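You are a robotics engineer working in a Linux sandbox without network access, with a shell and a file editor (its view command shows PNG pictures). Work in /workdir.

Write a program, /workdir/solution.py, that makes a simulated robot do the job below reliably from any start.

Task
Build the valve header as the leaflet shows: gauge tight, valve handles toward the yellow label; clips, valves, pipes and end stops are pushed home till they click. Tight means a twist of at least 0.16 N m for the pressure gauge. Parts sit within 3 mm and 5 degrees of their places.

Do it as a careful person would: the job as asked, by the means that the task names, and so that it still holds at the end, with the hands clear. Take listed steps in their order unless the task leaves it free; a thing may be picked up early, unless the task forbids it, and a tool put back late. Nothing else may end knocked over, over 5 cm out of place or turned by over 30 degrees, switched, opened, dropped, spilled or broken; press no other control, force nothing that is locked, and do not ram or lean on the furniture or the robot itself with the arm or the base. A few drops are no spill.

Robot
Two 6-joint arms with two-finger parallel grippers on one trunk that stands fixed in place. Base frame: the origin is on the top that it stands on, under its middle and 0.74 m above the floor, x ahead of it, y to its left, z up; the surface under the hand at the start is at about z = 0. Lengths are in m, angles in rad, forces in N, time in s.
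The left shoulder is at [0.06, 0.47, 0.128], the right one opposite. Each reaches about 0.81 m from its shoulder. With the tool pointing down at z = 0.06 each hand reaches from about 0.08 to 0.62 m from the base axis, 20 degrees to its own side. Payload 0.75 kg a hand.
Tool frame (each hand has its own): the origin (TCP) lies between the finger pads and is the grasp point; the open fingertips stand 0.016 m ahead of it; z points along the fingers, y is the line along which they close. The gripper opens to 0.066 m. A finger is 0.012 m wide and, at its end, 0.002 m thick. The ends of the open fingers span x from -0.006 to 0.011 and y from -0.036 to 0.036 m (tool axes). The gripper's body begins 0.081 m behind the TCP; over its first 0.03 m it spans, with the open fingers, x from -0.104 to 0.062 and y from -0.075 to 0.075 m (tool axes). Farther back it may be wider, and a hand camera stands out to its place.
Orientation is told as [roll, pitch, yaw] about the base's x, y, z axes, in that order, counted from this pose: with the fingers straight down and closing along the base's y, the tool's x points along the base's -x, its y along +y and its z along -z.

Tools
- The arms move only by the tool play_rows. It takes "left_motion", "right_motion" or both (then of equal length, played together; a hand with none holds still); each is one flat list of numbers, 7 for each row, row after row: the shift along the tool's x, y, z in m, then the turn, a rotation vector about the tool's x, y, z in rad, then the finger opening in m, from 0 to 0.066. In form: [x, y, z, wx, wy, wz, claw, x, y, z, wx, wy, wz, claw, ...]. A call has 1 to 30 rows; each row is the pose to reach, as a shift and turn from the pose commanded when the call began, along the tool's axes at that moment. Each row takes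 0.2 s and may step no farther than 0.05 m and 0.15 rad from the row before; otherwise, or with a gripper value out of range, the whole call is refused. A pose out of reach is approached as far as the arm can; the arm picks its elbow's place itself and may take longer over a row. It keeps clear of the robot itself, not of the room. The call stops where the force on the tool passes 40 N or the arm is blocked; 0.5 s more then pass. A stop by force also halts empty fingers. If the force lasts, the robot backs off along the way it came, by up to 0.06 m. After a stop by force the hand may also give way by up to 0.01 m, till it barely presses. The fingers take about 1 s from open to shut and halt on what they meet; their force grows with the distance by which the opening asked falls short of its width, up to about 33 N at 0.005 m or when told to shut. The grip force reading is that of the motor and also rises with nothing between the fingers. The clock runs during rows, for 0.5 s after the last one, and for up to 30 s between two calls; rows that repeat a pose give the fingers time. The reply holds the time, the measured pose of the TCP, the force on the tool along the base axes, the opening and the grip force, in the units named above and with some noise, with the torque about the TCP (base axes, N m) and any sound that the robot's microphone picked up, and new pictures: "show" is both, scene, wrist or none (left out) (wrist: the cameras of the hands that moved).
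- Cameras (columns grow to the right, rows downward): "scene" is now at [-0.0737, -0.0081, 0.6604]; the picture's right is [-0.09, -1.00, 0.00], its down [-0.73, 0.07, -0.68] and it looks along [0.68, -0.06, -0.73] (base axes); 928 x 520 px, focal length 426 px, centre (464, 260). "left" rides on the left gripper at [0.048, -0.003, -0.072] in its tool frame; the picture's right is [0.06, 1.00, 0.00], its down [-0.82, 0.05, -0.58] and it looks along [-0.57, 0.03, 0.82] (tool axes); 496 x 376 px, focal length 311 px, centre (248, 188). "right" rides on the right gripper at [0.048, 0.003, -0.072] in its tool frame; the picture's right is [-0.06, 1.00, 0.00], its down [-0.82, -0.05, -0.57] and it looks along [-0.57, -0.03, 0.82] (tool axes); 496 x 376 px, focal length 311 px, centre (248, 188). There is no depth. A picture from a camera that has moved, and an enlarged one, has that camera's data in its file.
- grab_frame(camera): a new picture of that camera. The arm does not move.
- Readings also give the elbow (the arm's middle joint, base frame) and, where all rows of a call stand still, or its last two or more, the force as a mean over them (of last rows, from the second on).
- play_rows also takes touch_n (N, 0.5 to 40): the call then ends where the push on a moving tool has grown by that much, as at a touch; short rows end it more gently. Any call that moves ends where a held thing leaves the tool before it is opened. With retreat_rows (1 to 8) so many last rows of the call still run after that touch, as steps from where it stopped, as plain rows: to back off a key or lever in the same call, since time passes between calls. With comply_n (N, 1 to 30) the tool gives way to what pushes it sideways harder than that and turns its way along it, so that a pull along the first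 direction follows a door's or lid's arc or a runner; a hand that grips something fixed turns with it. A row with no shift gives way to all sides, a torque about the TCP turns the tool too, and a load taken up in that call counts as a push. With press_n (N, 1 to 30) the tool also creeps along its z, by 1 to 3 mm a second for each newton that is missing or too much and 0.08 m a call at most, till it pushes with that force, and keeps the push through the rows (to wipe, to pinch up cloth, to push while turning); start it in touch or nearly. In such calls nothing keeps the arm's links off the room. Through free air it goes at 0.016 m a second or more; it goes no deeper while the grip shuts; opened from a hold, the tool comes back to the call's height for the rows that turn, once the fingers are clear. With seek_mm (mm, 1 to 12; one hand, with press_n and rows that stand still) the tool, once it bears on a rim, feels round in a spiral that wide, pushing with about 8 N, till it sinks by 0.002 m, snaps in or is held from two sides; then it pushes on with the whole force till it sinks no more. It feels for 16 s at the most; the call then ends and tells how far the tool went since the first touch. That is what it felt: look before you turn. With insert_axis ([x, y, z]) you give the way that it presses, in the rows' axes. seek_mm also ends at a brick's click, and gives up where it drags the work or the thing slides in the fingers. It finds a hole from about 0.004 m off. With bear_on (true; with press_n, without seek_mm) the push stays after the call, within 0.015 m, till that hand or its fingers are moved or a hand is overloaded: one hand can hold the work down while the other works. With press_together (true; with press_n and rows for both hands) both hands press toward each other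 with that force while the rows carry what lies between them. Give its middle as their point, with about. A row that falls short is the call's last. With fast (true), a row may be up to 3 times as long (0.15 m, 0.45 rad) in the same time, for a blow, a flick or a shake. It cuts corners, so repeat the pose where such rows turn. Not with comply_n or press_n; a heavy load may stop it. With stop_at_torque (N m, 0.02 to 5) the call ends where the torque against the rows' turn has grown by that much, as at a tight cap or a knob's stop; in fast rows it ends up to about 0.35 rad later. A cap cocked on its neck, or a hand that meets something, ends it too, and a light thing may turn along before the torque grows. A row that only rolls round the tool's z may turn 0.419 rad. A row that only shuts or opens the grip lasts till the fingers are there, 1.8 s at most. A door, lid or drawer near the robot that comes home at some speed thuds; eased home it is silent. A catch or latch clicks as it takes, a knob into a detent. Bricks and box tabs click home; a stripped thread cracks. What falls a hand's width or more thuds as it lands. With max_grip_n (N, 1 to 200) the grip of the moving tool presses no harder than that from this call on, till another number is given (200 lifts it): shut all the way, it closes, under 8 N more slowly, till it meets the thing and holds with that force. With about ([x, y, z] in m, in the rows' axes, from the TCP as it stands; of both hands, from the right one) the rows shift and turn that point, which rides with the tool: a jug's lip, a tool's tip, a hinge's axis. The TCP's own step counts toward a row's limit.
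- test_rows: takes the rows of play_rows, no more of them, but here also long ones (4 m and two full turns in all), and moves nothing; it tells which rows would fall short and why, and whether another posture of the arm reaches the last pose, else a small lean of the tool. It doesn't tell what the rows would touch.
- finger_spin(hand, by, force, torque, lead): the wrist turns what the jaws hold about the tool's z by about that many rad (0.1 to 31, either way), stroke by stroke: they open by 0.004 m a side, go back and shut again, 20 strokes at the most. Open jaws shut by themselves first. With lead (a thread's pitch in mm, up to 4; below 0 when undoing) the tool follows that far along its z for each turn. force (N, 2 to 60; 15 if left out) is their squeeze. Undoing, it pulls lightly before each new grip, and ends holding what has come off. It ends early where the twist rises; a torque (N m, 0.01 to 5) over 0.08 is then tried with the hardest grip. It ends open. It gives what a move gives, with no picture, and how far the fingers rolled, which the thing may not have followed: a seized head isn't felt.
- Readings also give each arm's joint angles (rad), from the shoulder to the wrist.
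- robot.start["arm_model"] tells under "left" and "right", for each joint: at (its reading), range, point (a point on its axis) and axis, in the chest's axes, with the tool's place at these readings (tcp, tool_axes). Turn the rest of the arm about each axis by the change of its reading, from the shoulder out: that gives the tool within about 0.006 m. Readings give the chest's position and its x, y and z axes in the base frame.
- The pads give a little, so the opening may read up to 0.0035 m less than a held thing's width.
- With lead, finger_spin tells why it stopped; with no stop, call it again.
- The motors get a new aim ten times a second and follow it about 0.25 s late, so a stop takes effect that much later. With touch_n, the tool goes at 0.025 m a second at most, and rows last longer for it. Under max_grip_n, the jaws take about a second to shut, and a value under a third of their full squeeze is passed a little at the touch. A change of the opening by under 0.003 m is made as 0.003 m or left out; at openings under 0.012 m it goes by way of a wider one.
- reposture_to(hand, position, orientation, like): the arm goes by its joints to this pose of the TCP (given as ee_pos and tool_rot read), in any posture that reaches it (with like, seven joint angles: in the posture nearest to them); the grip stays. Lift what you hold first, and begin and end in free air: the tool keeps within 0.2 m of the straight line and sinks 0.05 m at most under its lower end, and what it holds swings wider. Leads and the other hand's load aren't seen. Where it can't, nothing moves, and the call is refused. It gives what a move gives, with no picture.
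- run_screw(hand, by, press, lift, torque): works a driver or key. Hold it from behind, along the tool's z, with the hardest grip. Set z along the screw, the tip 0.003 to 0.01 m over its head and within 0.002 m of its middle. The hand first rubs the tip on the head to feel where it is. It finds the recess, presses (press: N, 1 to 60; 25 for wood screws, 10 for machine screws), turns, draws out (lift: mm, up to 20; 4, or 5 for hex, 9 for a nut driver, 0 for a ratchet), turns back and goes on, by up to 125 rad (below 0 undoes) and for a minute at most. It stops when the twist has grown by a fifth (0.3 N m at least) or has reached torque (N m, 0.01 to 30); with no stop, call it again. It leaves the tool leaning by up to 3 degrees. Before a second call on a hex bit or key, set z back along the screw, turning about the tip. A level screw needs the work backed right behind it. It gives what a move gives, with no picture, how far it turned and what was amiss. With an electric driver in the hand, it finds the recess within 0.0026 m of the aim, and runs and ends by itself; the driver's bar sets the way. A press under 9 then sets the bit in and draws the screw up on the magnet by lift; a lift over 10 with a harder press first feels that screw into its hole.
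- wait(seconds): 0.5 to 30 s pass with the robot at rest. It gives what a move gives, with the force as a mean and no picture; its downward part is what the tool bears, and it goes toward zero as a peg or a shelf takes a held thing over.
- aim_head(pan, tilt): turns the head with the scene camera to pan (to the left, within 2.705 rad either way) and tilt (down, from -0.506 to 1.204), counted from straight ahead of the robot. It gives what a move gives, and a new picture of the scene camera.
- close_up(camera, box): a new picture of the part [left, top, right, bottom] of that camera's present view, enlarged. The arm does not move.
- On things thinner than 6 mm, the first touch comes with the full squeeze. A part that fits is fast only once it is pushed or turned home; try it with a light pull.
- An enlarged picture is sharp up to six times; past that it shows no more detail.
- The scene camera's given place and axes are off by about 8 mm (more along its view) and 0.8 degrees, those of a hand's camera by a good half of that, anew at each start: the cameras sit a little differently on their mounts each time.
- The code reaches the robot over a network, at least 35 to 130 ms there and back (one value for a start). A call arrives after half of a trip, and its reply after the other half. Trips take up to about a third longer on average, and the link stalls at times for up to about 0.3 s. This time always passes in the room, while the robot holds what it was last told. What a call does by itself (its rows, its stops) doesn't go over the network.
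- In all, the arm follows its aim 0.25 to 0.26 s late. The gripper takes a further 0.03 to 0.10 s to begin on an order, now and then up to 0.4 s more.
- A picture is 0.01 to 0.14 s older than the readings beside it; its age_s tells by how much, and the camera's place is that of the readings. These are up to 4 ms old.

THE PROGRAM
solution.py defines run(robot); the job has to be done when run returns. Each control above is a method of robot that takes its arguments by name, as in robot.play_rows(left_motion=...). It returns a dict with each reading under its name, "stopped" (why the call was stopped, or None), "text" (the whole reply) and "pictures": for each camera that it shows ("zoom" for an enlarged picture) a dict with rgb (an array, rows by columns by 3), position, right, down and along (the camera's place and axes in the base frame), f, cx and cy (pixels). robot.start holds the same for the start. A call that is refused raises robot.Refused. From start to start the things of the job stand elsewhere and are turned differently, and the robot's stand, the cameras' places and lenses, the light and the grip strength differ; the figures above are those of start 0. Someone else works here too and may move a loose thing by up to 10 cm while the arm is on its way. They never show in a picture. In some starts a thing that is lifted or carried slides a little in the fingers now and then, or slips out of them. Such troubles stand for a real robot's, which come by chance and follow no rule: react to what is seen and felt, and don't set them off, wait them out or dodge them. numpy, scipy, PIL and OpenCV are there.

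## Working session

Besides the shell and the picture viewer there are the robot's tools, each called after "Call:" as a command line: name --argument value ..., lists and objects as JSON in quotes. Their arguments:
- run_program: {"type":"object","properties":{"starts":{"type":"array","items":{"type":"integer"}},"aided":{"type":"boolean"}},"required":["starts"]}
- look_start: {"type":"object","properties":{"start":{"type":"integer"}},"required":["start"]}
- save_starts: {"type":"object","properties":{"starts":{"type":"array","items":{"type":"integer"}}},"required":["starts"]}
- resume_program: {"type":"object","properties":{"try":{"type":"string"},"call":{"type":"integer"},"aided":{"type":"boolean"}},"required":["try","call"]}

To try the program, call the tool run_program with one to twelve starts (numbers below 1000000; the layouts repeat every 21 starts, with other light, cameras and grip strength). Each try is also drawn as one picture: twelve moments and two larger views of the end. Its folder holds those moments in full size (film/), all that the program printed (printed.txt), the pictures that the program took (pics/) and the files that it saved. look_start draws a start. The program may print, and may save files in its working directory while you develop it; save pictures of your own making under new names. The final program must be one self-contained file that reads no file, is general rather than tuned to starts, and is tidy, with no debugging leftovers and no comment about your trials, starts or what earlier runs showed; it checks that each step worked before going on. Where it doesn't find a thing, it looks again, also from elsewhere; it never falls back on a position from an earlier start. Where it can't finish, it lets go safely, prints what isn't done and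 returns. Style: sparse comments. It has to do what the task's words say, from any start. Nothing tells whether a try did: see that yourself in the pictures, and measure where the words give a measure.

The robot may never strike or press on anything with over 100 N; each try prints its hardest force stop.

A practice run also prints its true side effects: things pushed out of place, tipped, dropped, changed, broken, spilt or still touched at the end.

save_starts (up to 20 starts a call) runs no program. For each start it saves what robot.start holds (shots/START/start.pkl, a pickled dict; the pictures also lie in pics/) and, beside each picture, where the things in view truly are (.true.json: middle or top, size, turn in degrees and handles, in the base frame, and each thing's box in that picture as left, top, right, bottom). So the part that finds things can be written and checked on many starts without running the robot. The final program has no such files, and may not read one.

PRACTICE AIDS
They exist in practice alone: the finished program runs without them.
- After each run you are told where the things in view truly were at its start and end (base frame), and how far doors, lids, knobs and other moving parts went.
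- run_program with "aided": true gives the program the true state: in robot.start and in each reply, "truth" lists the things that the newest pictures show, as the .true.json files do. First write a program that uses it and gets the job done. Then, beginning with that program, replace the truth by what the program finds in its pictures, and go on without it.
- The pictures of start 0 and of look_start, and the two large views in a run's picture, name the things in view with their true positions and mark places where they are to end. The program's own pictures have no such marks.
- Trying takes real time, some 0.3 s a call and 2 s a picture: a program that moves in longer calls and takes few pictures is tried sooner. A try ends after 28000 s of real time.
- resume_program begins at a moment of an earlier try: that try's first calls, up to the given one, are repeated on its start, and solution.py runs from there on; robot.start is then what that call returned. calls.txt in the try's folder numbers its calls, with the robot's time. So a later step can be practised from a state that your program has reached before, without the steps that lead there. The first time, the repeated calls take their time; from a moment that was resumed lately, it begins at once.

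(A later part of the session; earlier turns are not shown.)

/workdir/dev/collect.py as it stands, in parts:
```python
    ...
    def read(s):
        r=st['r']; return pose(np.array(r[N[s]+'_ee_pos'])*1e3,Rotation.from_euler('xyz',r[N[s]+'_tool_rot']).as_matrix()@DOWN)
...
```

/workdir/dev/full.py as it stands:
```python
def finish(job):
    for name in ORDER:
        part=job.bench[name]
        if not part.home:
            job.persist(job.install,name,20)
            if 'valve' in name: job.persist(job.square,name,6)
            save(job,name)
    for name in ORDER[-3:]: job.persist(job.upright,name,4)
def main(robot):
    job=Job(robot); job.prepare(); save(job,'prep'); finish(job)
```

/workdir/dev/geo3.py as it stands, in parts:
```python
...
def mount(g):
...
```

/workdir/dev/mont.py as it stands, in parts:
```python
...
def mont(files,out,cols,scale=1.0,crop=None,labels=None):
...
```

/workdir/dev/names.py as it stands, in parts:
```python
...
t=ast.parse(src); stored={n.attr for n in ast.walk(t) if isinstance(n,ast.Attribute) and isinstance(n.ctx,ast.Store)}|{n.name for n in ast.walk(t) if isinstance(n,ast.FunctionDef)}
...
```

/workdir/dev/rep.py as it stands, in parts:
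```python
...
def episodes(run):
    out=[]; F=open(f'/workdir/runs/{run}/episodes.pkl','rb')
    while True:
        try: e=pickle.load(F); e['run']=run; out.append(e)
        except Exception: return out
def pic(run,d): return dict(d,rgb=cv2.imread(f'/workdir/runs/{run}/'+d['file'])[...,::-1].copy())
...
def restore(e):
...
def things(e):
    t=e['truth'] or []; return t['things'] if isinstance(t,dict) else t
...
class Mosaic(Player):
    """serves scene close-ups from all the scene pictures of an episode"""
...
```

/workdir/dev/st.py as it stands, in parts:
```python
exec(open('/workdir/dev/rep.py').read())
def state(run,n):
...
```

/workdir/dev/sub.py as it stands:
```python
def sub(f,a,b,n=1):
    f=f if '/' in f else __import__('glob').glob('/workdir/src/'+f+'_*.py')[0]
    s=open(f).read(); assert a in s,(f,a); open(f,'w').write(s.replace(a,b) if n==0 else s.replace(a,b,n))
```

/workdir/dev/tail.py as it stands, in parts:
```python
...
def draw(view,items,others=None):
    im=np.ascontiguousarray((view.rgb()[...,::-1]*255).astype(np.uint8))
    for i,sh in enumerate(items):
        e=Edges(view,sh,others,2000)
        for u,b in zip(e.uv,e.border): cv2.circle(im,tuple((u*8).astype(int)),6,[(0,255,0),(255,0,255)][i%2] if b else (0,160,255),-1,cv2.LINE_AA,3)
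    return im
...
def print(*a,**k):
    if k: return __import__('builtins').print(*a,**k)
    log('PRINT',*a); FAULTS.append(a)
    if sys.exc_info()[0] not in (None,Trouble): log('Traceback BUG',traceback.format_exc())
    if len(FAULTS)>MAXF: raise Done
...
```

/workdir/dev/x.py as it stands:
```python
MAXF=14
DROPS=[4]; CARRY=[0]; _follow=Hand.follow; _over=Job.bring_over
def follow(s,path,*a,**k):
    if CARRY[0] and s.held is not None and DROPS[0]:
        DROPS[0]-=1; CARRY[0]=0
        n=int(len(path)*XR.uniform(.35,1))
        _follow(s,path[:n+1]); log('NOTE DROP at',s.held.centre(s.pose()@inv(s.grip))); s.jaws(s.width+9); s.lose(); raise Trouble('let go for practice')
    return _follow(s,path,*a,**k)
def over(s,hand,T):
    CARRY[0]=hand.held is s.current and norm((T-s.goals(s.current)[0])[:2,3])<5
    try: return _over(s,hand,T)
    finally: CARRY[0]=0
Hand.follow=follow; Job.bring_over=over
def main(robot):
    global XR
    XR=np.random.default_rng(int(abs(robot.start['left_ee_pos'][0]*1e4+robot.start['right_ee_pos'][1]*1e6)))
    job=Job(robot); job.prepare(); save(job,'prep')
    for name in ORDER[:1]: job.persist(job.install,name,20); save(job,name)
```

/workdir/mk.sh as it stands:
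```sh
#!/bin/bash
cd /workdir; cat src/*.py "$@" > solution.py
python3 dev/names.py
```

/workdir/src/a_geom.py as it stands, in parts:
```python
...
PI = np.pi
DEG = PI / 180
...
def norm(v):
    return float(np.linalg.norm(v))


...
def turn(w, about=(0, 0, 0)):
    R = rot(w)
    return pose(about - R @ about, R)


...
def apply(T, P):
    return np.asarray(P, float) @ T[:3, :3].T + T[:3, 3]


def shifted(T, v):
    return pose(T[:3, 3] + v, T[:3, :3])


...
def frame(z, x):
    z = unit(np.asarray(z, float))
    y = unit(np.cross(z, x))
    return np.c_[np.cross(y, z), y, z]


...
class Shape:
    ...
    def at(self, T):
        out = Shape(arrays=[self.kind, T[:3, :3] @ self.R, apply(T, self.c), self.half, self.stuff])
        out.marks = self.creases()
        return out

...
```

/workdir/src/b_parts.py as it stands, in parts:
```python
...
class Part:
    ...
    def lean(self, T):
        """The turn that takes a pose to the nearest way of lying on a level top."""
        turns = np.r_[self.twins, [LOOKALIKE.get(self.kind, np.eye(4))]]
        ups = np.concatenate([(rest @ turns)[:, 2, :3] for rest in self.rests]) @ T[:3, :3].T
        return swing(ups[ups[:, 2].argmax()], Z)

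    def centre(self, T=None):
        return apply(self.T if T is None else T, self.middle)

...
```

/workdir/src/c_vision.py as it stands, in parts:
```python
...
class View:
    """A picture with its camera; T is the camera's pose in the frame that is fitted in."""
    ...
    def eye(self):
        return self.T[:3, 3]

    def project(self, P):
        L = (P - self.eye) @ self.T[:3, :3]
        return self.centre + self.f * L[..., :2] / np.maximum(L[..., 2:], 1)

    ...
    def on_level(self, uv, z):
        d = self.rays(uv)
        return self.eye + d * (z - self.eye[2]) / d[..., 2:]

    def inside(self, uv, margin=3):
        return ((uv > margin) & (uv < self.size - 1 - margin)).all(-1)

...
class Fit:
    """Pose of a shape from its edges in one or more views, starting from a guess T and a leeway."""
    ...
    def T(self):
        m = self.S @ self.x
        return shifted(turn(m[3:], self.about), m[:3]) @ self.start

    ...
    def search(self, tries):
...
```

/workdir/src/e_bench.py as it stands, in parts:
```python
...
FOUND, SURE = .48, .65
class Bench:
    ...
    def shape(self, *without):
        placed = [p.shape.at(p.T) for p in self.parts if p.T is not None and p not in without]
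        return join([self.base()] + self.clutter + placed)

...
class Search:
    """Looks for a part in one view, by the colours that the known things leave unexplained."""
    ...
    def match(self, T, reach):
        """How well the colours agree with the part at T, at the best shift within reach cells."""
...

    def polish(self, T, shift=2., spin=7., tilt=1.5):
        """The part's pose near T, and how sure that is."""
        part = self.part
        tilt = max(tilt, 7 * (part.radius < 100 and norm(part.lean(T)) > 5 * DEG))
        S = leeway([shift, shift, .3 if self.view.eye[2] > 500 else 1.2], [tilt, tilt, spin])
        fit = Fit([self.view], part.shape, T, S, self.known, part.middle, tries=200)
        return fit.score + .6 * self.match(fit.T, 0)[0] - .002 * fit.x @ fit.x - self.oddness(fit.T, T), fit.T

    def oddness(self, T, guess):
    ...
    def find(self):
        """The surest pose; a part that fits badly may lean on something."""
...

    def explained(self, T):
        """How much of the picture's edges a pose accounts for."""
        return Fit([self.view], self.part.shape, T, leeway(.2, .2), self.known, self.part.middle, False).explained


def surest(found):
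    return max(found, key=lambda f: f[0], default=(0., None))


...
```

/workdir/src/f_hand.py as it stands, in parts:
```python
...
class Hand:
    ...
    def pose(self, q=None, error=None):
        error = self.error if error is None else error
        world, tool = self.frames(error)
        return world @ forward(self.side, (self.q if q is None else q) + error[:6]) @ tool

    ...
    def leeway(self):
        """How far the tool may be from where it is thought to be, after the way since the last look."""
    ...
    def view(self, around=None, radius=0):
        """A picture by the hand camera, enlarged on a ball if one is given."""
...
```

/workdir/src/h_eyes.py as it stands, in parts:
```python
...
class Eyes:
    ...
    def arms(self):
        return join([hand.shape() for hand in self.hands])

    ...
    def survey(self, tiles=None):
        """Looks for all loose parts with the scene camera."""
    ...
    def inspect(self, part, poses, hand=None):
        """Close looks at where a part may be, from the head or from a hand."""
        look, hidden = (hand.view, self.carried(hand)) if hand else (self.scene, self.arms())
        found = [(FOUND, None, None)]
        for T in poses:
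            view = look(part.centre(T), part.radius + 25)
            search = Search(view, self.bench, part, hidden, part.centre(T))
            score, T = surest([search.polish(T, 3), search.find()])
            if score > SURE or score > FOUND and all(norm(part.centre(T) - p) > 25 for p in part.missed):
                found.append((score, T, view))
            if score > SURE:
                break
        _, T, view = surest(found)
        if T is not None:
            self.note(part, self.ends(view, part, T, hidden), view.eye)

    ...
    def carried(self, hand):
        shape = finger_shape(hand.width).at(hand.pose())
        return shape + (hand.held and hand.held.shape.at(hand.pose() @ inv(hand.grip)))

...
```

View /tmp/m.png

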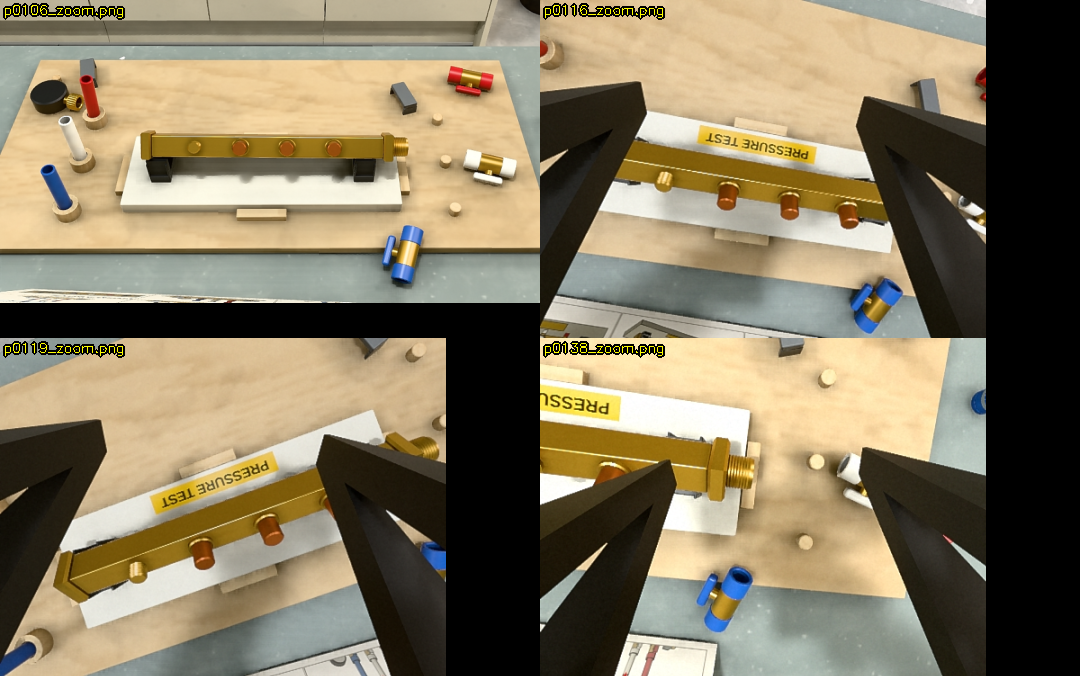

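```bash
cd /workdir && cat > /tmp/ed.py <<'E'
exec(open('dev/sub.py').read())
sub('e','''    def explained(self, T):
''','''    def tumbled(self, T):
        """The surest pose of the header along the same line as T, however rolled and on whatever it has fallen."""
        ray, matches = self.part.centre(T) - self.view.eye, []
        level = pose(T[:3, 3], frame(Z, np.cross(T[:3, 1], Z)))
        for flip, roll, z in itertools.product((0, PI), np.arange(-3, 5) * PI / 4, (33, 47, 59, 73, 85)):
            A = shifted(level @ turn(flip * Z) @ turn(roll * Y), (z - T[2, 3]) * ray / ray[2])
            score, shift = self.match(A, 5)
            uv = self.view.project(A[:3, 3])
            matches.append((score, shifted(A, self.view.on_level(uv + shift, z) - A[:3, 3])))
        found = [self.polish(A, 3, 2, (1.5, 8), 5) for _, A in sorted(matches, key=lambda m: -m[0])[:10]]
        return self.polish(surest(found)[1], 1, 1, (1, 3), 3)

    def explained(self, T):
''')
sub('e','''    def polish(self, T, shift=2., spin=7., tilt=1.5):
        """The part's pose near T, and how sure that is."""
        part = self.part
        tilt = max(tilt, 7 * (part.radius < 100 and norm(part.lean(T)) > 5 * DEG))
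        S = leeway([shift, shift, .3 if self.view.eye[2] > 500 else 1.2], [tilt, tilt, spin])
''','''    def polish(self, T, shift=2., spin=7., tilt=1.5, rise=None):
        """The part's pose near T, and how sure that is."""
        part = self.part
        tilt = max(tilt, 7 * (part.radius < 100 and norm(part.lean(T)) > 5 * DEG))
        S = leeway([shift, shift, .3 if self.view.eye[2] > 500 else 1.2], [tilt, tilt, spin])
''')
E
python3 /tmp/ed.py; python3 - <<'E'
import re
s=open('/workdir/src/e_bench.py').read()
s=s.replace('''        found = [self.polish(A, 3, 2, (1.5, 8), 5) for _, A in sorted(matches, key=lambda m: -m[0])[:10]]
        return self.polish(surest(found)[1], 1, 1, (1, 3), 3)
''','''        best = sorted(matches, key=lambda m: -m[0])[:10]
        return surest(self.rated(A, leeway([3, 3, 4], [2, 9, 2], A)) for _, A in best)
''')
s=s.replace('''    def polish(self, T, shift=2., spin=7., tilt=1.5, rise=None):
        """The part's pose near T, and how sure that is."""
        part = self.part
        tilt = max(tilt, 7 * (part.radius < 100 and norm(part.lean(T)) > 5 * DEG))
        S = leeway([shift, shift, .3 if self.view.eye[2] > 500 else 1.2], [tilt, tilt, spin])
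        fit = Fit([self.view], part.shape, T, S, self.known, part.middle, tries=200)
''','''    def polish(self, T, shift=2., spin=7., tilt=1.5):
        tilt = max(tilt, 7 * (self.part.radius < 100 and norm(self.part.lean(T)) > 5 * DEG))
        return self.rated(T, leeway([shift, shift, .3 if self.view.eye[2] > 500 else 1.2], [tilt, tilt, spin]))

    def rated(self, T, S):
        """The part's pose within a leeway of T, and how sure that is."""
        fit = Fit([self.view], self.part.shape, T, S, self.known, self.part.middle, tries=200)
''')
open('/workdir/src/e_bench.py','w').write(s)
E
cat > /tmp/h3.py <<'E'
exec(open('/workdir/dev/rep.py').read())
import sys
ims=[]
for run,lo,hi in [('070_start314',80,170),('070_start314',400,500),('068_start302',60,70),('068_start306',58,70),('068_start300',0,64),('068_start221',0,60)]:
  for e in episodes(run):
    if not(lo<=e['n']<=hi and e['name'] in('survey','inspect')): continue
    job,a,k=restore(e); b=job.bench; part=b['header']; ey=job.eyes
    if e['name']=='survey':
        ps=[p for p in e['pics'][2:4]]
        if not ps: continue
        v=View(pic(run,ps[0]),ey.gain); v.T=ey.fix@v.told; hidden=ey.arms()
    else:
        if not e['pics'] or a[0] is not part: continue
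        hand=a[2]; v=hand.view(part.centre(a[1][0]),part.radius+25); hidden=ey.carried(hand)
    tr=[t for t in things(e) if 'brass' in t['name']]
    if not tr: continue
    c=np.array(tr[0]['centre'])*1e3
    if not v.inside(v.project(c),20): continue
    part.T=None
    s=Search(v,b,part,hidden,c); t0=time.time(); sc,T=s.find(); t1=time.time()
    if T is None: print(run,e['n'],'none'); continue
    s2,A=s.tumbled(T); t2=time.time()
    print(run,e['n'],e['name'],'true',c,tr[0]['yaw'],tr[0]['tilt'],'| find %.2f'%sc,part.centre(T).round(),T[:3,2].round(1),'| tumbled %.2f'%s2,apply(A,[0,-9,8.5]).round(),A[:3,2].round(2),'%.1fs %.1fs'%(t1-t0,t2-t1),flush=True)
    ims.append(cv2.resize(draw(v,[part.shape.at(A)],s.known),(600,380)))
mont(ims[:12],'/tmp/m.png',3,.8)
E
python3 /tmp/h3.py
```

```text
070_start314 89 survey true [613. 270.  40.] 152.0 65 | find 0.55 [590. 281.  30.] [0.5 0.8 0.4] | tumbled 0.53 [592. 281.  40.] [0.45 0.78 0.44] 1.4s 0.8s
070_start314 112 survey true [419.  33.  81.] 90.0 47 | find 0.34 [420.  57.  46.] [ 1. -0. -0.] | tumbled 0.62 [399.  42.  80.] [-0.71 -0.02  0.7 ] 1.4s 0.7s
070_start314 116 inspect true [419.  33.  81.] 90.0 47 | find 0.42 [411.  40.  46.] [-1. -0. -0.] | tumbled 0.25 [402.  67.  26.] [-0.64  0.   -0.77] 1.1s 0.7s
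070_start314 119 inspect true [419.  33.  81.] 90.0 47 | find 0.45 [414. 124.  46.] [-1.  0. -0.] | tumbled 0.36 [401.  83.  39.] [-0.66 -0.02 -0.75] 1.2s 0.7s
070_start314 122 inspect true [419.  33.  81.] 90.0 47 | find 0.49 [404.  59.  46.] [ 1.  0. -0.] | tumbled 0.47 [407.  48.  52.] [-0.11  0.02 -0.99] 1.3s 0.7s
070_start314 127 inspect true [419.  33.  81.] 90.0 47 | find 0.39 [402.  54.  46.] [1. 0. 0.] | tumbled 0.27 [415.  56.  26.] [ 0.72  0.01 -0.7 ] 1.1s 0.6s
070_start314 154 survey true [419.  33.  81.] 90.0 47 | find 0.34 [420.  57.  46.] [ 1. -0. -0.] | tumbled 0.62 [399.  42.  80.] [-0.74 -0.01  0.67] 1.4s 0.7s
070_start314 158 inspect true [419.  33.  81.] 90.0 47 | find 0.39 [408.  -6.  46.] [1. 0. 0.] | tumbled 0.39 [401.  26.  42.] [-0.67  0.   -0.74] 1.2s 0.8s
070_start314 161 inspect true [419.  33.  81.] 90.0 47 | find 0.44 [410.  61.  46.] [-1.  0.  0.] | tumbled 0.48 [398.  77.  42.] [-0.69  0.   -0.72] 1.2s 0.7s
070_start314 164 inspect true [419.  33.  81.] 90.0 47 | find 0.50 [406. 126.  46.] [ 1.  0. -0.] | tumbled 0.35 [396. 111.  42.] [-0.74 -0.01 -0.67] 1.1s 0.7s
070_start314 167 inspect true [419.  33.  81.] 90.0 47 | find 0.49 [406.  -5.  46.] [ 1.  0. -0.] | tumbled 0.37 [398.  10.  43.] [-0.72  0.   -0.7 ] 1.3s 0.7s
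070_start314 411 survey true [420.  42.  79.] 90.0 45 | find 0.38 [419.  66.  46.] [ 1.  0. -0.] | tumbled 0.61 [430.  61.  44.] [ 0.7   0.   -0.72] 1.3s 0.7s
070_start314 415 inspect true [420.  42.  79.] 90.0 45 | find 0.41 [412.  53.  46.] [-1. -0.  0.] | tumbled 0.39 [402.  19.  53.] [-0.77 -0.    0.64] 1.3s 0.7s
070_start314 418 inspect true [420.  42.  79.] 90.0 45 | find 0.47 [408.  78.  46.] [-1. -0.  0.] | tumbled 0.50 [398.  51.  76.] [-0.67  0.01  0.74] 1.2s 0.7s
070_start314 462 survey true [420.  40.  79.] 90.0 44 | find 0.34 [419.  63.  46.] [1. 0. 0.] | tumbled 0.67 [421.  53.  54.] [ 0.67  0.02 -0.74] 1.3s 0.7s
070_start314 466 inspect true [420.  40.  79.] 90.0 44 | find 0.41 [415.  -8.  46.] [-1.  -0.1  0.1] | tumbled 0.43 [399.  18.  55.] [-0.75 -0.02  0.66] 1.2s 0.7s
070_start314 469 inspect true [420.  40.  79.] 90.0 44 | find 0.46 [404.  85.  46.] [ 1.  0. -0.] | tumbled 0.52 [399.  49.  77.] [-0.67  0.    0.74] 1.2s 0.7s
070_start314 472 inspect true [420.  40.  79.] 90.0 44 | find 0.44 [411.  -5.  46.] [-1. -0. -0.] | tumbled 0.55 [411.  54.  53.] [ 0.06  0.03 -1.  ] 1.2s 0.7s
070_start314 475 inspect true [420.  40.  79.] 90.0 44 | find 0.42 [410.  51.  46.] [-1. -0. -0.] | tumbled 0.67 [399.  48.  72.] [-0.67  0.03  0.74] 1.1s 0.7s
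070_start314 480 inspect true [420.  40.  79.] 90.0 44 | find 0.39 [405. 199.  46.] [-1.  -0.  -0.1] | tumbled 0.52 [412. 170.  58.] [ 0.73  0.   -0.68] 1.1s 0.5s
070_start314 491 inspect true [420.  40.  79.] 90.0 44 | find 0.44 [401.  57.  46.] [ 1.  0. -0.] | tumbled 0.34 [401.  50.  56.] [-0.04  0.    1.  ] 0.9s 0.5s
068_start302 69 survey true [472.  75.  55.] 90.0 1 | find 0.79 [472.  68.  46.] [0. 0. 1.] | tumbled 0.79 [472.  62.  55.] [0.02 0.01 1.  ] 1.8s 0.8s
068_start306 66 survey true [ 588. -160.   39.] -90.0 0 | find 0.91 [ 584. -154.   30.] [-0. -0.  1.] | tumbled 0.90 [ 583. -148.   40.] [-0.   -0.01  1.  ] 1.2s 0.8s
068_start300 47 survey true [ 566. -155.   39.] -66.0 0 | find 0.82 [ 561. -152.   30.] [ 0. -0.  1.] | tumbled 0.81 [ 556. -146.   41.] [ 0.01 -0.01  1.  ] 1.8s 0.7s
068_start300 59 survey true [ 566. -155.   39.] -66.0 0 | find 0.83 [ 561. -152.   30.] [ 0. -0.  1.] | tumbled 0.82 [ 556. -146.   41.] [-0.   -0.02  1.  ] 1.8s 0.8s
068_start221 47 survey true [509. 101.  39.] 89.0 0 | find 0.78 [525. 110.  30.] [0. 0. 1.] | tumbled 0.78 [524. 104.  40.] [0.02 0.01 1.  ] 1.3s 0.8s
068_start221 54 survey true [554.  43.  39.] 89.0 0 | find 0.84 [569.  53.  30.] [0. 0. 1.] | tumbled 0.83 [567.  47.  40.] [0.02 0.01 1.  ] 1.3s 0.8s
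```

View /tmp/m.png

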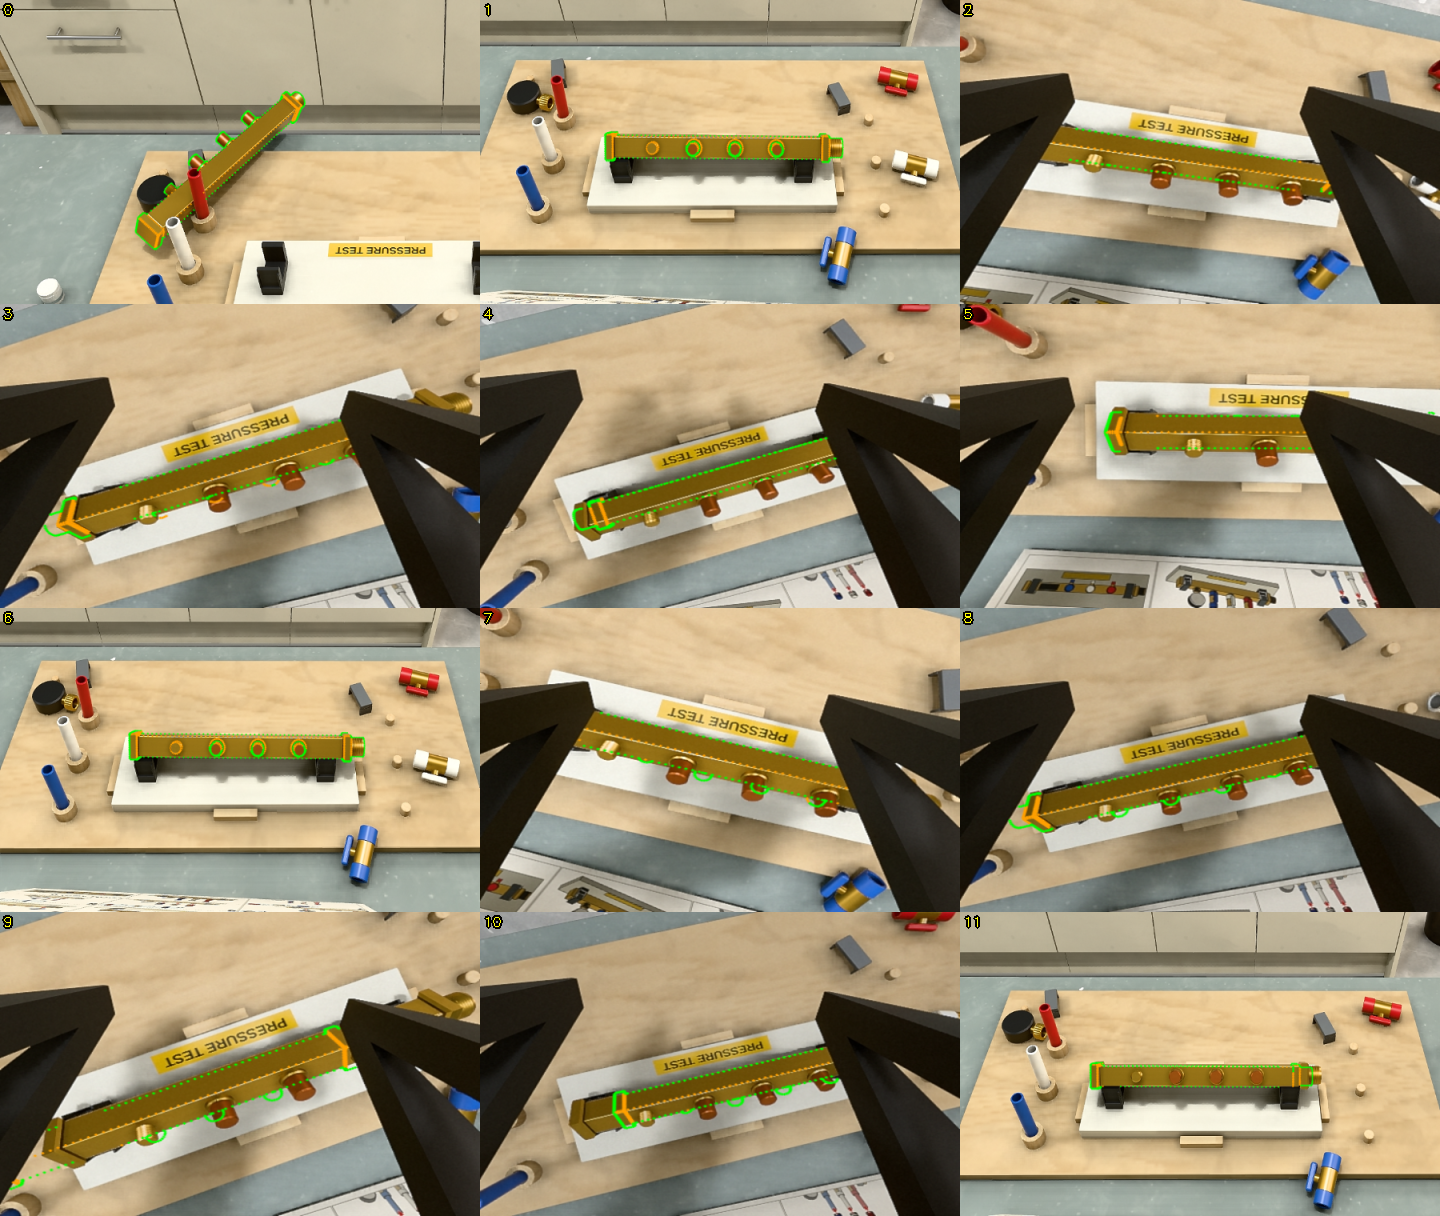

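```bash
cd /workdir && cat > /tmp/ed.py <<'E'
exec(open('dev/sub.py').read())
sub('e','np.arange(-3, 5) * PI / 4','np.arange(-2, 3) * PI / 4')
sub('h','''            score, T = surest([search.polish(T, 3), search.find()])
''','''            score, T = surest([search.polish(T, 3), search.find()])
            if score < SURE and part.kind == 'header' and not hand and T is not None:
                score, T = surest([(score, T), search.tumbled(T)])
''')
E
python3 /tmp/ed.py; cat > /tmp/h4.py <<'E'
exec(open('/workdir/dev/rep.py').read())
for run,lo,hi in [('070_start314',80,500),('068_start302',60,240)]:
  for e in episodes(run):
    if not(lo<=e['n']<=hi and e['name'] in('survey',)): continue
    job,a,k=restore(e); job.eyes.robot=Mosaic(e,dict(f=job.eyes.wide.f,centre=job.eyes.wide.centre)); part=job.bench['header']; part.missed=[]; part.T=None
    job.eyes.survey()
    tr=[t for t in things(e) if 'brass' in t['name']]
    print(run,e['n'],tr and (tr[0]['centre'],tr[0]['tilt']),part.T is not None and (apply(part.T,[0,-9,8.5]).round(),part.T[:3,2].round(2)),job.bench.mount[:2,3].round(),flush=True)
E
python3 /tmp/h4.py; sed -i 's/^MAXF=14/MAXF=10; XR=None/' dev/x.py; ./mk.sh dev/tail.py dev/full.py dev/x.py
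```

```text
070_start314 89 ([0.613, 0.27, 0.04], 65) (array([594., 282.,  38.]), array([0.46, 0.78, 0.43])) [406.  60.]
070_start314 112 ([0.419, 0.033, 0.081], 47) (array([399.,  42.,  80.]), array([-0.74, -0.02,  0.67])) [406.  60.]
070_start314 154 ([0.419, 0.033, 0.081], 47) (array([395.,  42.,  82.]), array([-0.66, -0.  ,  0.75])) [406.  60.]
070_start314 196 ([0.419, 0.033, 0.081], 47) (array([399.,  43.,  79.]), array([-0.66, -0.01,  0.75])) [406.  60.]
070_start314 237 ([0.419, 0.033, 0.081], 47) (array([399.,  42.,  79.]), array([-0.69, -0.02,  0.72])) [406.  60.]
070_start314 278 ([0.419, 0.033, 0.081], 47) (array([399.,  43.,  79.]), array([-0.66, -0.01,  0.75])) [406.  60.]
070_start314 318 ([0.419, 0.033, 0.081], 47) (array([399.,  42.,  80.]), array([-0.72, -0.02,  0.69])) [406.  60.]
070_start314 360 ([0.419, 0.033, 0.081], 47) (array([399.,  42.,  80.]), array([-0.7 , -0.02,  0.72])) [406.  60.]
070_start314 381 ([0.42, 0.032, 0.081], 48) (array([401.,  42.,  80.]), array([-0.74, -0.01,  0.67])) [406.  60.]
070_start314 396 ([0.42, 0.031, 0.081], 49) (array([401.,  41.,  80.]), array([-0.76, -0.01,  0.66])) [406.  60.]
070_start314 411 ([0.42, 0.042, 0.079], 45) (array([397.,  52.,  82.]), array([-0.66,  0.01,  0.75])) [406.  60.]
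070_start314 432 ([0.42, 0.041, 0.079], 50) (array([396.,  51.,  80.]), array([-0.66,  0.01,  0.75])) [406.  60.]
070_start314 448 ([0.42, 0.04, 0.079], 44) (array([398.,  49.,  80.]), array([-0.66,  0.  ,  0.75])) [406.  60.]
070_start314 462 ([0.42, 0.04, 0.079], 44) (array([397.,  49.,  81.]), array([-0.66,  0.  ,  0.75])) [406.  60.]
068_start302 69 ([0.472, 0.075, 0.055], 1) (array([474.,  62.,  53.]), array([0.01, 0.01, 1.  ])) [425.  37.]
068_start302 134 ([0.472, 0.075, 0.055], 1) (array([474.,  62.,  53.]), array([0.01, 0.01, 1.  ])) [425.  37.]
068_start302 153 ([0.472, 0.075, 0.055], 1) (array([474.,  62.,  53.]), array([0.01, 0.01, 1.  ])) [425.  37.]
068_start302 186 ([0.472, 0.075, 0.055], 1) (array([474.,  62.,  53.]), array([0.01, 0.01, 1.  ])) [425.  37.]
068_start302 194 ([0.472, 0.075, 0.055], 1) (array([474.,  62.,  53.]), array([0.01, 0.01, 1.  ])) [425.  37.]
068_start302 230 ([0.472, 0.075, 0.055], 1) (array([474.,  62.,  53.]), array([0.01, 0.01, 1.  ])) [425.  37.]
068_start302 238 ([0.472, 0.075, 0.055], 1) (array([474.,  62.,  53.]), array([0.01, 0.01, 1.  ])) [425.  37.]
```

Call:
run_program --starts '[314,315,316,317,318,319,320,321]' --aided true

```text
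start 314: the program ran to its end; ended at 586 s after 240 calls; force stops 0; side effects: manifold gauge on the floor; picture: runs/071_start314/film.png
truly, at the start (base frame, m): brass header middle [0.566, 0.094, 0.039], turned -85.0 degrees; saddle clip middle [0.558, -0.142, 0.024], turned -71.0 degrees; saddle clip middle [0.607, 0.312, 0.024], turned -72.0 degrees; pressure gauge middle [0.537, 0.349, 0.025], turned -168.0 degrees; red push-fit valve middle [0.59, -0.241, 0.024], turned 162.0 degrees; white push-fit valve middle [0.43, -0.237, 0.024], turned 163.0 degrees; blue push-fit valve middle [0.31, -0.113, 0.02], turned 139.0 degrees; red pipe length middle [0.52, 0.285, 0.057], turned 90.0 degrees; white pipe length middle [0.445, 0.285, 0.057], turned 90.0 degrees; blue pipe length middle [0.37, 0.285, 0.057], turned 90.0 degrees; red end stop middle [0.394, -0.327, 0.011], turned 56.0 degrees; white end stop middle [0.423, 0.454, 0.011], turned 65.0 degrees; blue end stop middle [0.529, -0.354, 0.011], turned 103.0 degrees; leaflet middle [0.167, 0.099, 0.133], turned 87.0 degrees; header mount middle [0.425, 0.05, 0.042], turned 90.0 degrees; scrap tray middle [0.3, 0.495, 0.013], turned 90.0 degrees
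truly, at the end (base frame, m): brass header middle [0.529, 0.274, 0.045], turned 137.0 degrees; saddle clip middle [0.558, -0.142, 0.024], turned -71.0 degrees; red push-fit valve middle [0.59, -0.241, 0.024], turned 162.0 degrees; white push-fit valve middle [0.43, -0.237, 0.024], turned 163.0 degrees; blue push-fit valve middle [0.31, -0.113, 0.02], turned 139.0 degrees; red pipe length middle [0.409, 0.249, 0.022], turned 84.0 degrees; white pipe length middle [0.445, 0.285, 0.057], turned 90.0 degrees; blue pipe length middle [0.371, 0.284, 0.057], turned 88.0 degrees; red end stop middle [0.394, -0.327, 0.011], turned 56.0 degrees; blue end stop middle [0.529, -0.354, 0.011], turned 103.0 degrees; valve header board middle [0.485, 0.05, 0.016], turned 90.0 degrees; header mount middle [0.425, 0.05, 0.042], turned 90.0 degrees; scrap tray middle [0.3, 0.495, 0.013], turned 90.0 degrees; leaflet middle [0.167, 0.099, 0.133], turned 87.0 degrees

start 315: the program ran to its end; ended at 383 s after 186 calls; force stops 0; side effects: none; picture: runs/071_start315/film.png
truly, at the start (base frame, m): brass header middle [0.575, 0.041, 0.039], turned 90.0 degrees; saddle clip middle [0.558, -0.192, 0.024], turned -107.0 degrees; saddle clip middle [0.611, 0.258, 0.024], turned -19.0 degrees; pressure gauge middle [0.6, 0.36, 0.049], turned 90.0 degrees; red push-fit valve middle [0.599, -0.235, 0.024], turned 164.0 degrees; white push-fit valve middle [0.632, -0.054, 0.024], turned 69.0 degrees; blue push-fit valve middle [0.293, -0.196, 0.01], turned 173.0 degrees; red pipe length middle [0.52, 0.285, 0.057], turned 90.0 degrees; white pipe length middle [0.445, 0.285, 0.057], turned 90.0 degrees; blue pipe length middle [0.37, 0.285, 0.057],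 turned 90.0 degrees; red end stop middle [0.478, -0.335, 0.011], turned 102.0 degrees; white end stop middle [0.522, 0.369, 0.025], turned 15.0 degrees; blue end stop middle [0.482, -0.27, 0.025], turned -21.0 degrees; leaflet middle [0.168, -0.022, 0.133], turned 92.0 degrees; header mount middle [0.425, 0.05, 0.042], turned 90.0 degrees; valve header board middle [0.485, 0.05, 0.016], turned 90.0 degrees
truly, at the end (base frame, m): brass header middle [0.574, 0.157, 0.03], turned 92.0 degrees; saddle clip middle [0.558, -0.192, 0.024], turned -107.0 degrees; saddle clip middle [0.545, 0.469, 0.01], turned -20.0 degrees; pressure gauge middle [0.545, -0.109, 0.049], turned 88.0 degrees; red push-fit valve middle [0.599, -0.235, 0.024], turned 164.0 degrees; white push-fit valve middle [0.632, -0.054, 0.024], turned 68.0 degrees; blue push-fit valve middle [0.293, -0.196, 0.01], turned 173.0 degrees; red pipe length middle [0.439, 0.466, 0.043], turned 84.0 degrees; white pipe length middle [0.445, 0.285, 0.057], turned 90.0 degrees; blue pipe length middle [0.37, 0.285, 0.057], turned 90.0 degrees; red end stop middle [0.478, -0.335, 0.011], turned 102.0 degrees; white end stop middle [0.403, 0.328, 0.025], turned 106.0 degrees; blue end stop middle [0.482, -0.27, 0.025], turned -21.0 degrees; scrap tray middle [0.3, 0.495, 0.013], turned 90.0 degrees

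start 316: the program ran to its end; ended at 527 s after 252 calls; force stops 0; side effects: none; picture: runs/071_start316/film.png
truly, at the start (base frame, m): brass header middle [0.598, -0.046, 0.037], turned -62.0 degrees; saddle clip middle [0.577, -0.353, 0.024], turned -30.0 degrees; saddle clip middle [0.592, 0.163, 0.024], turned -121.0 degrees; pressure gauge middle [0.608, 0.233, 0.025], turned -43.0 degrees; red push-fit valve middle [0.545, -0.236, 0.024], turned -165.0 degrees; white push-fit valve middle [0.508, -0.343, 0.024], turned 70.0 degrees; blue push-fit valve middle [0.312, -0.276, 0.021], turned -145.0 degrees; red pipe length middle [0.52, 0.185, 0.057], turned 90.0 degrees; white pipe length middle [0.445, 0.185, 0.057], turned 90.0 degrees; blue pipe length middle [0.37, 0.185, 0.057], turned 90.0 degrees; red end stop middle [0.458, -0.373, 0.025], turned -87.0 degrees; white end stop middle [0.485, 0.283, 0.025], turned 134.0 degrees; blue end stop middle [0.435, -0.433, 0.011], turned 125.0 degrees; leaflet middle [0.199, -0.009, 0.133], turned 92.0 degrees; header mount middle [0.425, -0.05, 0.042], turned 90.0 degrees; valve header board middle [0.485, -0.05, 0.016], turned 90.0 degrees
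truly, at the end (base frame, m): brass header middle [0.426, -0.059, 0.066], turned 90.0 degrees; saddle clip middle [0.577, -0.353, 0.024], turned -30.0 degrees; saddle clip middle [0.592, 0.163, 0.024], turned -121.0 degrees; pressure gauge middle [0.608, 0.233, 0.025], turned -43.0 degrees; red push-fit valve middle [0.545, -0.236, 0.024], turned -165.0 degrees; white push-fit valve middle [0.508, -0.343, 0.024], turned 70.0 degrees; blue push-fit valve middle [0.31, -0.453, 0.01], turned -87.0 degrees; red pipe length middle [0.52, 0.185, 0.057], turned 90.0 degrees; white pipe length middle [0.445, 0.185, 0.057], turned 90.0 degrees; blue pipe length middle [0.37, 0.185, 0.057], turned 90.0 degrees; red end stop middle [0.458, -0.373, 0.025], turned -87.0 degrees; white end stop middle [0.485, 0.283, 0.025], turned 133.0 degrees; blue end stop middle [0.435, -0.433, 0.011], turned 125.0 degrees; scrap tray middle [0.3, 0.395, 0.013], turned 90.0 degrees

start 317: the program ran to its end; ended at 358 s after 139 calls; force stops 0; side effects: none; picture: runs/071_start317/film.png
truly, at the start (base frame, m): brass header middle [0.575, 0.041, 0.039], turned 90.0 degrees; saddle clip middle [0.496, -0.232, 0.024], turned 131.0 degrees; saddle clip middle [0.64, 0.295, 0.016], turned 89.0 degrees; pressure gauge middle [0.354, 0.359, 0.025], turned 148.0 degrees; red push-fit valve middle [0.527, -0.185, 0.045], turned 90.0 degrees; white push-fit valve middle [0.472, -0.169, 0.024], turned 178.0 degrees; blue push-fit valve middle [0.386, -0.212, 0.024], turned -52.0 degrees; red pipe length middle [0.52, 0.285, 0.057], turned 90.0 degrees; white pipe length middle [0.445, 0.285, 0.057], turned 90.0 degrees; blue pipe length middle [0.37, 0.285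, 0.057], turned 90.0 degrees; red end stop middle [0.672, -0.035, 0.011], turned -67.0 degrees; white end stop middle [0.479, 0.416, 0.011], turned -64.0 degrees; blue end stop middle [0.391, -0.297, 0.025], turned 128.0 degrees; leaflet middle [0.186, 0.146, 0.133], turned 88.0 degrees; header mount middle [0.425, 0.05, 0.042], turned 90.0 degrees; valve header board middle [0.485, 0.05, 0.016], turned 90.0 degrees
truly, at the end (base frame, m): brass header middle [0.542, 0.093, 0.03], turned 89.0 degrees; saddle clip middle [0.496, -0.232, 0.024], turned 131.0 degrees; saddle clip middle [0.64, 0.295, 0.016], turned 89.0 degrees; pressure gauge middle [0.354, 0.359, 0.025], turned 148.0 degrees; red push-fit valve middle [0.527, -0.185, 0.045], turned 90.0 degrees; white push-fit valve middle [0.472, -0.169, 0.024], turned 178.0 degrees; blue push-fit valve middle [0.386, -0.212, 0.024], turned -52.0 degrees; red pipe length middle [0.549, 0.479, 0.043], turned 105.0 degrees; white pipe length middle [0.445, 0.285, 0.057], turned 90.0 degrees; blue pipe length middle [0.37, 0.285, 0.057], turned 90.0 degrees; red end stop middle [0.672, -0.035, 0.011], turned -67.0 degrees; white end stop middle [0.479, 0.416, 0.011], turned -64.0 degrees; blue end stop middle [0.391, -0.297, 0.025], turned 128.0 degrees; scrap tray middle [0.3, 0.495, 0.013], turned 90.0 degrees

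start 318: the program ran to its end; ended at 551 s after 252 calls; force stops 0; side effects: none; picture: runs/071_start318/film.png
truly, at the start (base frame, m): brass header middle [0.602, -0.031, 0.039], turned -97.0 degrees; saddle clip middle [0.505, -0.343, 0.024], turned 177.0 degrees; saddle clip middle [0.552, 0.254, 0.024], turned 165.0 degrees; pressure gauge middle [0.58, 0.166, 0.025], turned -101.0 degrees; red push-fit valve middle [0.462, -0.308, 0.024], turned -64.0 degrees; white push-fit valve middle [0.594, -0.325, 0.024], turned 47.0 degrees; blue push-fit valve middle [0.306, -0.13, 0.019], turned 148.0 degrees; red pipe length middle [0.52, 0.185, 0.057], turned 90.0 degrees; white pipe length middle [0.445, 0.185, 0.057], turned 90.0 degrees; blue pipe length middle [0.37, 0.185, 0.057], turned 90.0 degrees; red end stop middle [0.395, -0.444, 0.011], turned 89.0 degrees; white end stop middle [0.528, 0.355, 0.011], turned -92.0 degrees; blue end stop middle [0.665, -0.264, 0.012], turned 93.0 degrees; leaflet middle [0.176, -0.058, 0.133], turned 87.0 degrees; header mount middle [0.425, -0.05, 0.042], turned 90.0 degrees; valve header board middle [0.485, -0.05, 0.016], turned 90.0 degrees
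truly, at the end (base frame, m): brass header middle [0.509, -0.138, 0.042], turned 89.0 degrees; saddle clip middle [0.505, -0.343, 0.024], turned 177.0 degrees; saddle clip middle [0.552, 0.254, 0.024], turned 165.0 degrees; pressure gauge middle [0.58, 0.166, 0.025], turned -101.0 degrees; red push-fit valve middle [0.465, -0.323, 0.024], turned -71.0 degrees; white push-fit valve middle [0.594, -0.325, 0.024], turned 47.0 degrees; blue push-fit valve middle [0.306, -0.13, 0.019], turned 148.0 degrees; red pipe length middle [0.52, 0.185, 0.057], turned 90.0 degrees; white pipe length middle [0.445, 0.185, 0.057], turned 90.0 degrees; blue pipe length middle [0.37, 0.185, 0.057], turned 90.0 degrees; red end stop middle [0.395, -0.444, 0.011], turned 89.0 degrees; white end stop middle [0.528, 0.355, 0.011], turned -92.0 degrees; header mount middle [0.424, -0.05, 0.042], turned 90.0 degrees; valve header board middle [0.485, -0.05, 0.016], turned 90.0 degrees; leaflet middle [0.176, -0.058, 0.133], turned 87.0 degrees; scrap tray middle [0.3, 0.395, 0.013], turned 90.0 degrees

start 319: the program ran to its end; ended at 446 s after 227 calls; force stops 0; side effects: none; picture: runs/071_start319/film.png
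truly, at the start (base frame, m): brass header middle [0.575, 0.041, 0.039], turned 90.0 degrees; saddle clip middle [0.639, -0.181, 0.016], turned -70.0 degrees; saddle clip middle [0.563, 0.321, 0.024], turned -178.0 degrees; pressure gauge middle [0.519, 0.201, 0.025], turned -136.0 degrees; red push-fit valve middle [0.632, -0.005, 0.024], turned -43.0 degrees; white push-fit valve middle [0.499, -0.244, 0.024], turned -42.0 degrees; blue push-fit valve middle [0.328, 0.11, 0.023], turned -179.0 degrees; red pipe length middle [0.52, 0.285, 0.057], turned 90.0 degrees; white pipe length middle [0.445, 0.285, 0.057], turned 90.0 degrees; blue pipe length middle [0.37, 0.285, 0.057], turned 90.0 degrees; red end stop middle [0.642, -0.252, 0.025], turned -25.0 degrees; white end stop middle [0.41, 0.282, 0.025], turned 90.0 degrees; blue end stop middle [0.497, -0.322, 0.012], turned 179.0 degrees; header mount middle [0.425, 0.05, 0.042], turned 90.0 degrees; leaflet middle [0.167, 0.143, 0.133], turned 93.0 degrees; valve header board middle [0.485, 0.05, 0.016], turned 90.0 degrees
truly, at the end (base frame, m): brass header middle [0.425, 0.041, 0.066], turned 90.0 degrees; saddle clip middle [0.64, -0.181, 0.016], turned -70.0 degrees; saddle clip middle [0.563, 0.321, 0.024], turned -178.0 degrees; pressure gauge middle [0.515, 0.202, 0.025], turned -145.0 degrees; red push-fit valve middle [0.632, -0.005, 0.024], turned -43.0 degrees; white push-fit valve middle [0.499, -0.244, 0.024], turned -42.0 degrees; blue push-fit valve middle [0.328, 0.126, 0.023], turned 173.0 degrees; red pipe length middle [0.52, 0.285, 0.057], turned 90.0 degrees; white pipe length middle [0.445, 0.285, 0.057], turned 90.0 degrees; blue pipe length middle [0.37, 0.285, 0.057],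 turned 90.0 degrees; red end stop middle [0.642, -0.252, 0.025], turned -25.0 degrees; white end stop middle [0.41, 0.282, 0.025], turned 90.0 degrees; blue end stop middle [0.497, -0.322, 0.012], turned 179.0 degrees; scrap tray middle [0.3, 0.495, 0.013], turned 90.0 degrees

start 320: the program ran to its end; ended at 671 s after 347 calls; force stops 0; side effects: none; picture: runs/071_start320/film.png
truly, at the start (base frame, m): brass header middle [0.575, 0.041, 0.039], turned 90.0 degrees; saddle clip middle [0.502, -0.154, 0.024], turned -70.0 degrees; saddle clip middle [0.595, 0.316, 0.024], turned 104.0 degrees; pressure gauge middle [0.628, 0.165, 0.025], turned -95.0 degrees; red push-fit valve middle [0.528, -0.098, 0.024], turned -52.0 degrees; white push-fit valve middle [0.522, -0.226, 0.024], turned -173.0 degrees; blue push-fit valve middle [0.332, -0.124, 0.023], turned -179.0 degrees; red pipe length middle [0.52, 0.285, 0.057], turned 90.0 degrees; white pipe length middle [0.445, 0.285, 0.057], turned 90.0 degrees; blue pipe length middle [0.37, 0.285, 0.057], turned 90.0 degrees; red end stop middle [0.39, -0.35, 0.011], turned 122.0 degrees; white end stop middle [0.491, 0.331, 0.025], turned 103.0 degrees; blue end stop middle [0.641, -0.268, 0.025], turned 21.0 degrees; header mount middle [0.425, 0.05, 0.042], turned 90.0 degrees; leaflet middle [0.203, 0.12, 0.133], turned 90.0 degrees; scrap tray middle [0.3, 0.495, 0.013], turned 90.0 degrees
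truly, at the end (base frame, m): brass header middle [0.52, 0.074, 0.031], turned 86.0 degrees; saddle clip middle [0.439, -0.245, 0.024], turned -71.0 degrees; saddle clip middle [0.595, 0.316, 0.024], turned 104.0 degrees; pressure gauge middle [0.449, 0.475, 0.011], turned -96.0 degrees; red push-fit valve middle [0.52, -0.37, 0.01], turned -36.0 degrees; white push-fit valve middle [0.522, -0.226, 0.024], turned -173.0 degrees; blue push-fit valve middle [0.332, -0.124, 0.023], turned -179.0 degrees; red pipe length middle [0.526, 0.475, 0.043], turned 106.0 degrees; white pipe length middle [0.605, 0.475, 0.043], turned -120.0 degrees; blue pipe length middle [0.37, 0.285, 0.057], turned 90.0 degrees; red end stop middle [0.39, -0.35, 0.011], turned 122.0 degrees; white end stop middle [0.491, 0.331, 0.025], turned 103.0 degrees; blue end stop middle [0.641, -0.268, 0.025], turned 21.0 degrees; scrap tray middle [0.3, 0.495, 0.013], turned 90.0 degrees

start 321: the program ran to its end; ended at 375 s after 184 calls; force stops 0; side effects: none; picture: runs/071_start321/film.png
truly, at the start (base frame, m): brass header middle [0.612, -0.021, 0.039], turned -71.0 degrees; saddle clip middle [0.48, -0.338, 0.024], turned -6.0 degrees; saddle clip middle [0.369, 0.25, 0.024], turned -40.0 degrees; pressure gauge middle [0.579, 0.245, 0.025], turned -124.0 degrees; red push-fit valve middle [0.64, -0.354, 0.024], turned 6.0 degrees; white push-fit valve middle [0.436, -0.314, 0.024], turned 103.0 degrees; blue push-fit valve middle [0.309, -0.241, 0.02], turned 142.0 degrees; red pipe length middle [0.52, 0.185, 0.057], turned 90.0 degrees; white pipe length middle [0.445, 0.185, 0.057], turned 90.0 degrees; blue pipe length middle [0.37, 0.185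, 0.057], turned 90.0 degrees; red end stop middle [0.561, -0.38, 0.025], turned 157.0 degrees; white end stop middle [0.53, 0.337, 0.011], turned 172.0 degrees; blue end stop middle [0.357, -0.426, 0.011], turned 57.0 degrees; header mount middle [0.425, -0.05, 0.042], turned 90.0 degrees; leaflet middle [0.166, -0.066, 0.133], turned 91.0 degrees; valve header board middle [0.485, -0.05, 0.016], turned 90.0 degrees
truly, at the end (base frame, m): brass header middle [0.424, -0.059, 0.066], turned 90.0 degrees; saddle clip middle [0.486, -0.343, 0.024], turned -18.0 degrees; saddle clip middle [0.369, 0.25, 0.024], turned -40.0 degrees; pressure gauge middle [0.579, 0.245, 0.025], turned -124.0 degrees; red push-fit valve middle [0.641, -0.354, 0.023], turned 4.0 degrees; white push-fit valve middle [0.443, -0.323, 0.024], turned 82.0 degrees; blue push-fit valve middle [0.309, -0.241, 0.02], turned 141.0 degrees; red pipe length middle [0.52, 0.185, 0.057], turned 90.0 degrees; white pipe length middle [0.445, 0.185, 0.057], turned 90.0 degrees; blue pipe length middle [0.37, 0.185, 0.057], turned 90.0 degrees; red end stop middle [0.561, -0.38, 0.025], turned 157.0 degrees; white end stop middle [0.53, 0.337, 0.011], turned 172.0 degrees; blue end stop middle [0.357, -0.426, 0.011], turned 57.0 degrees; scrap tray middle [0.3, 0.395, 0.013], turned 90.0 degrees
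```

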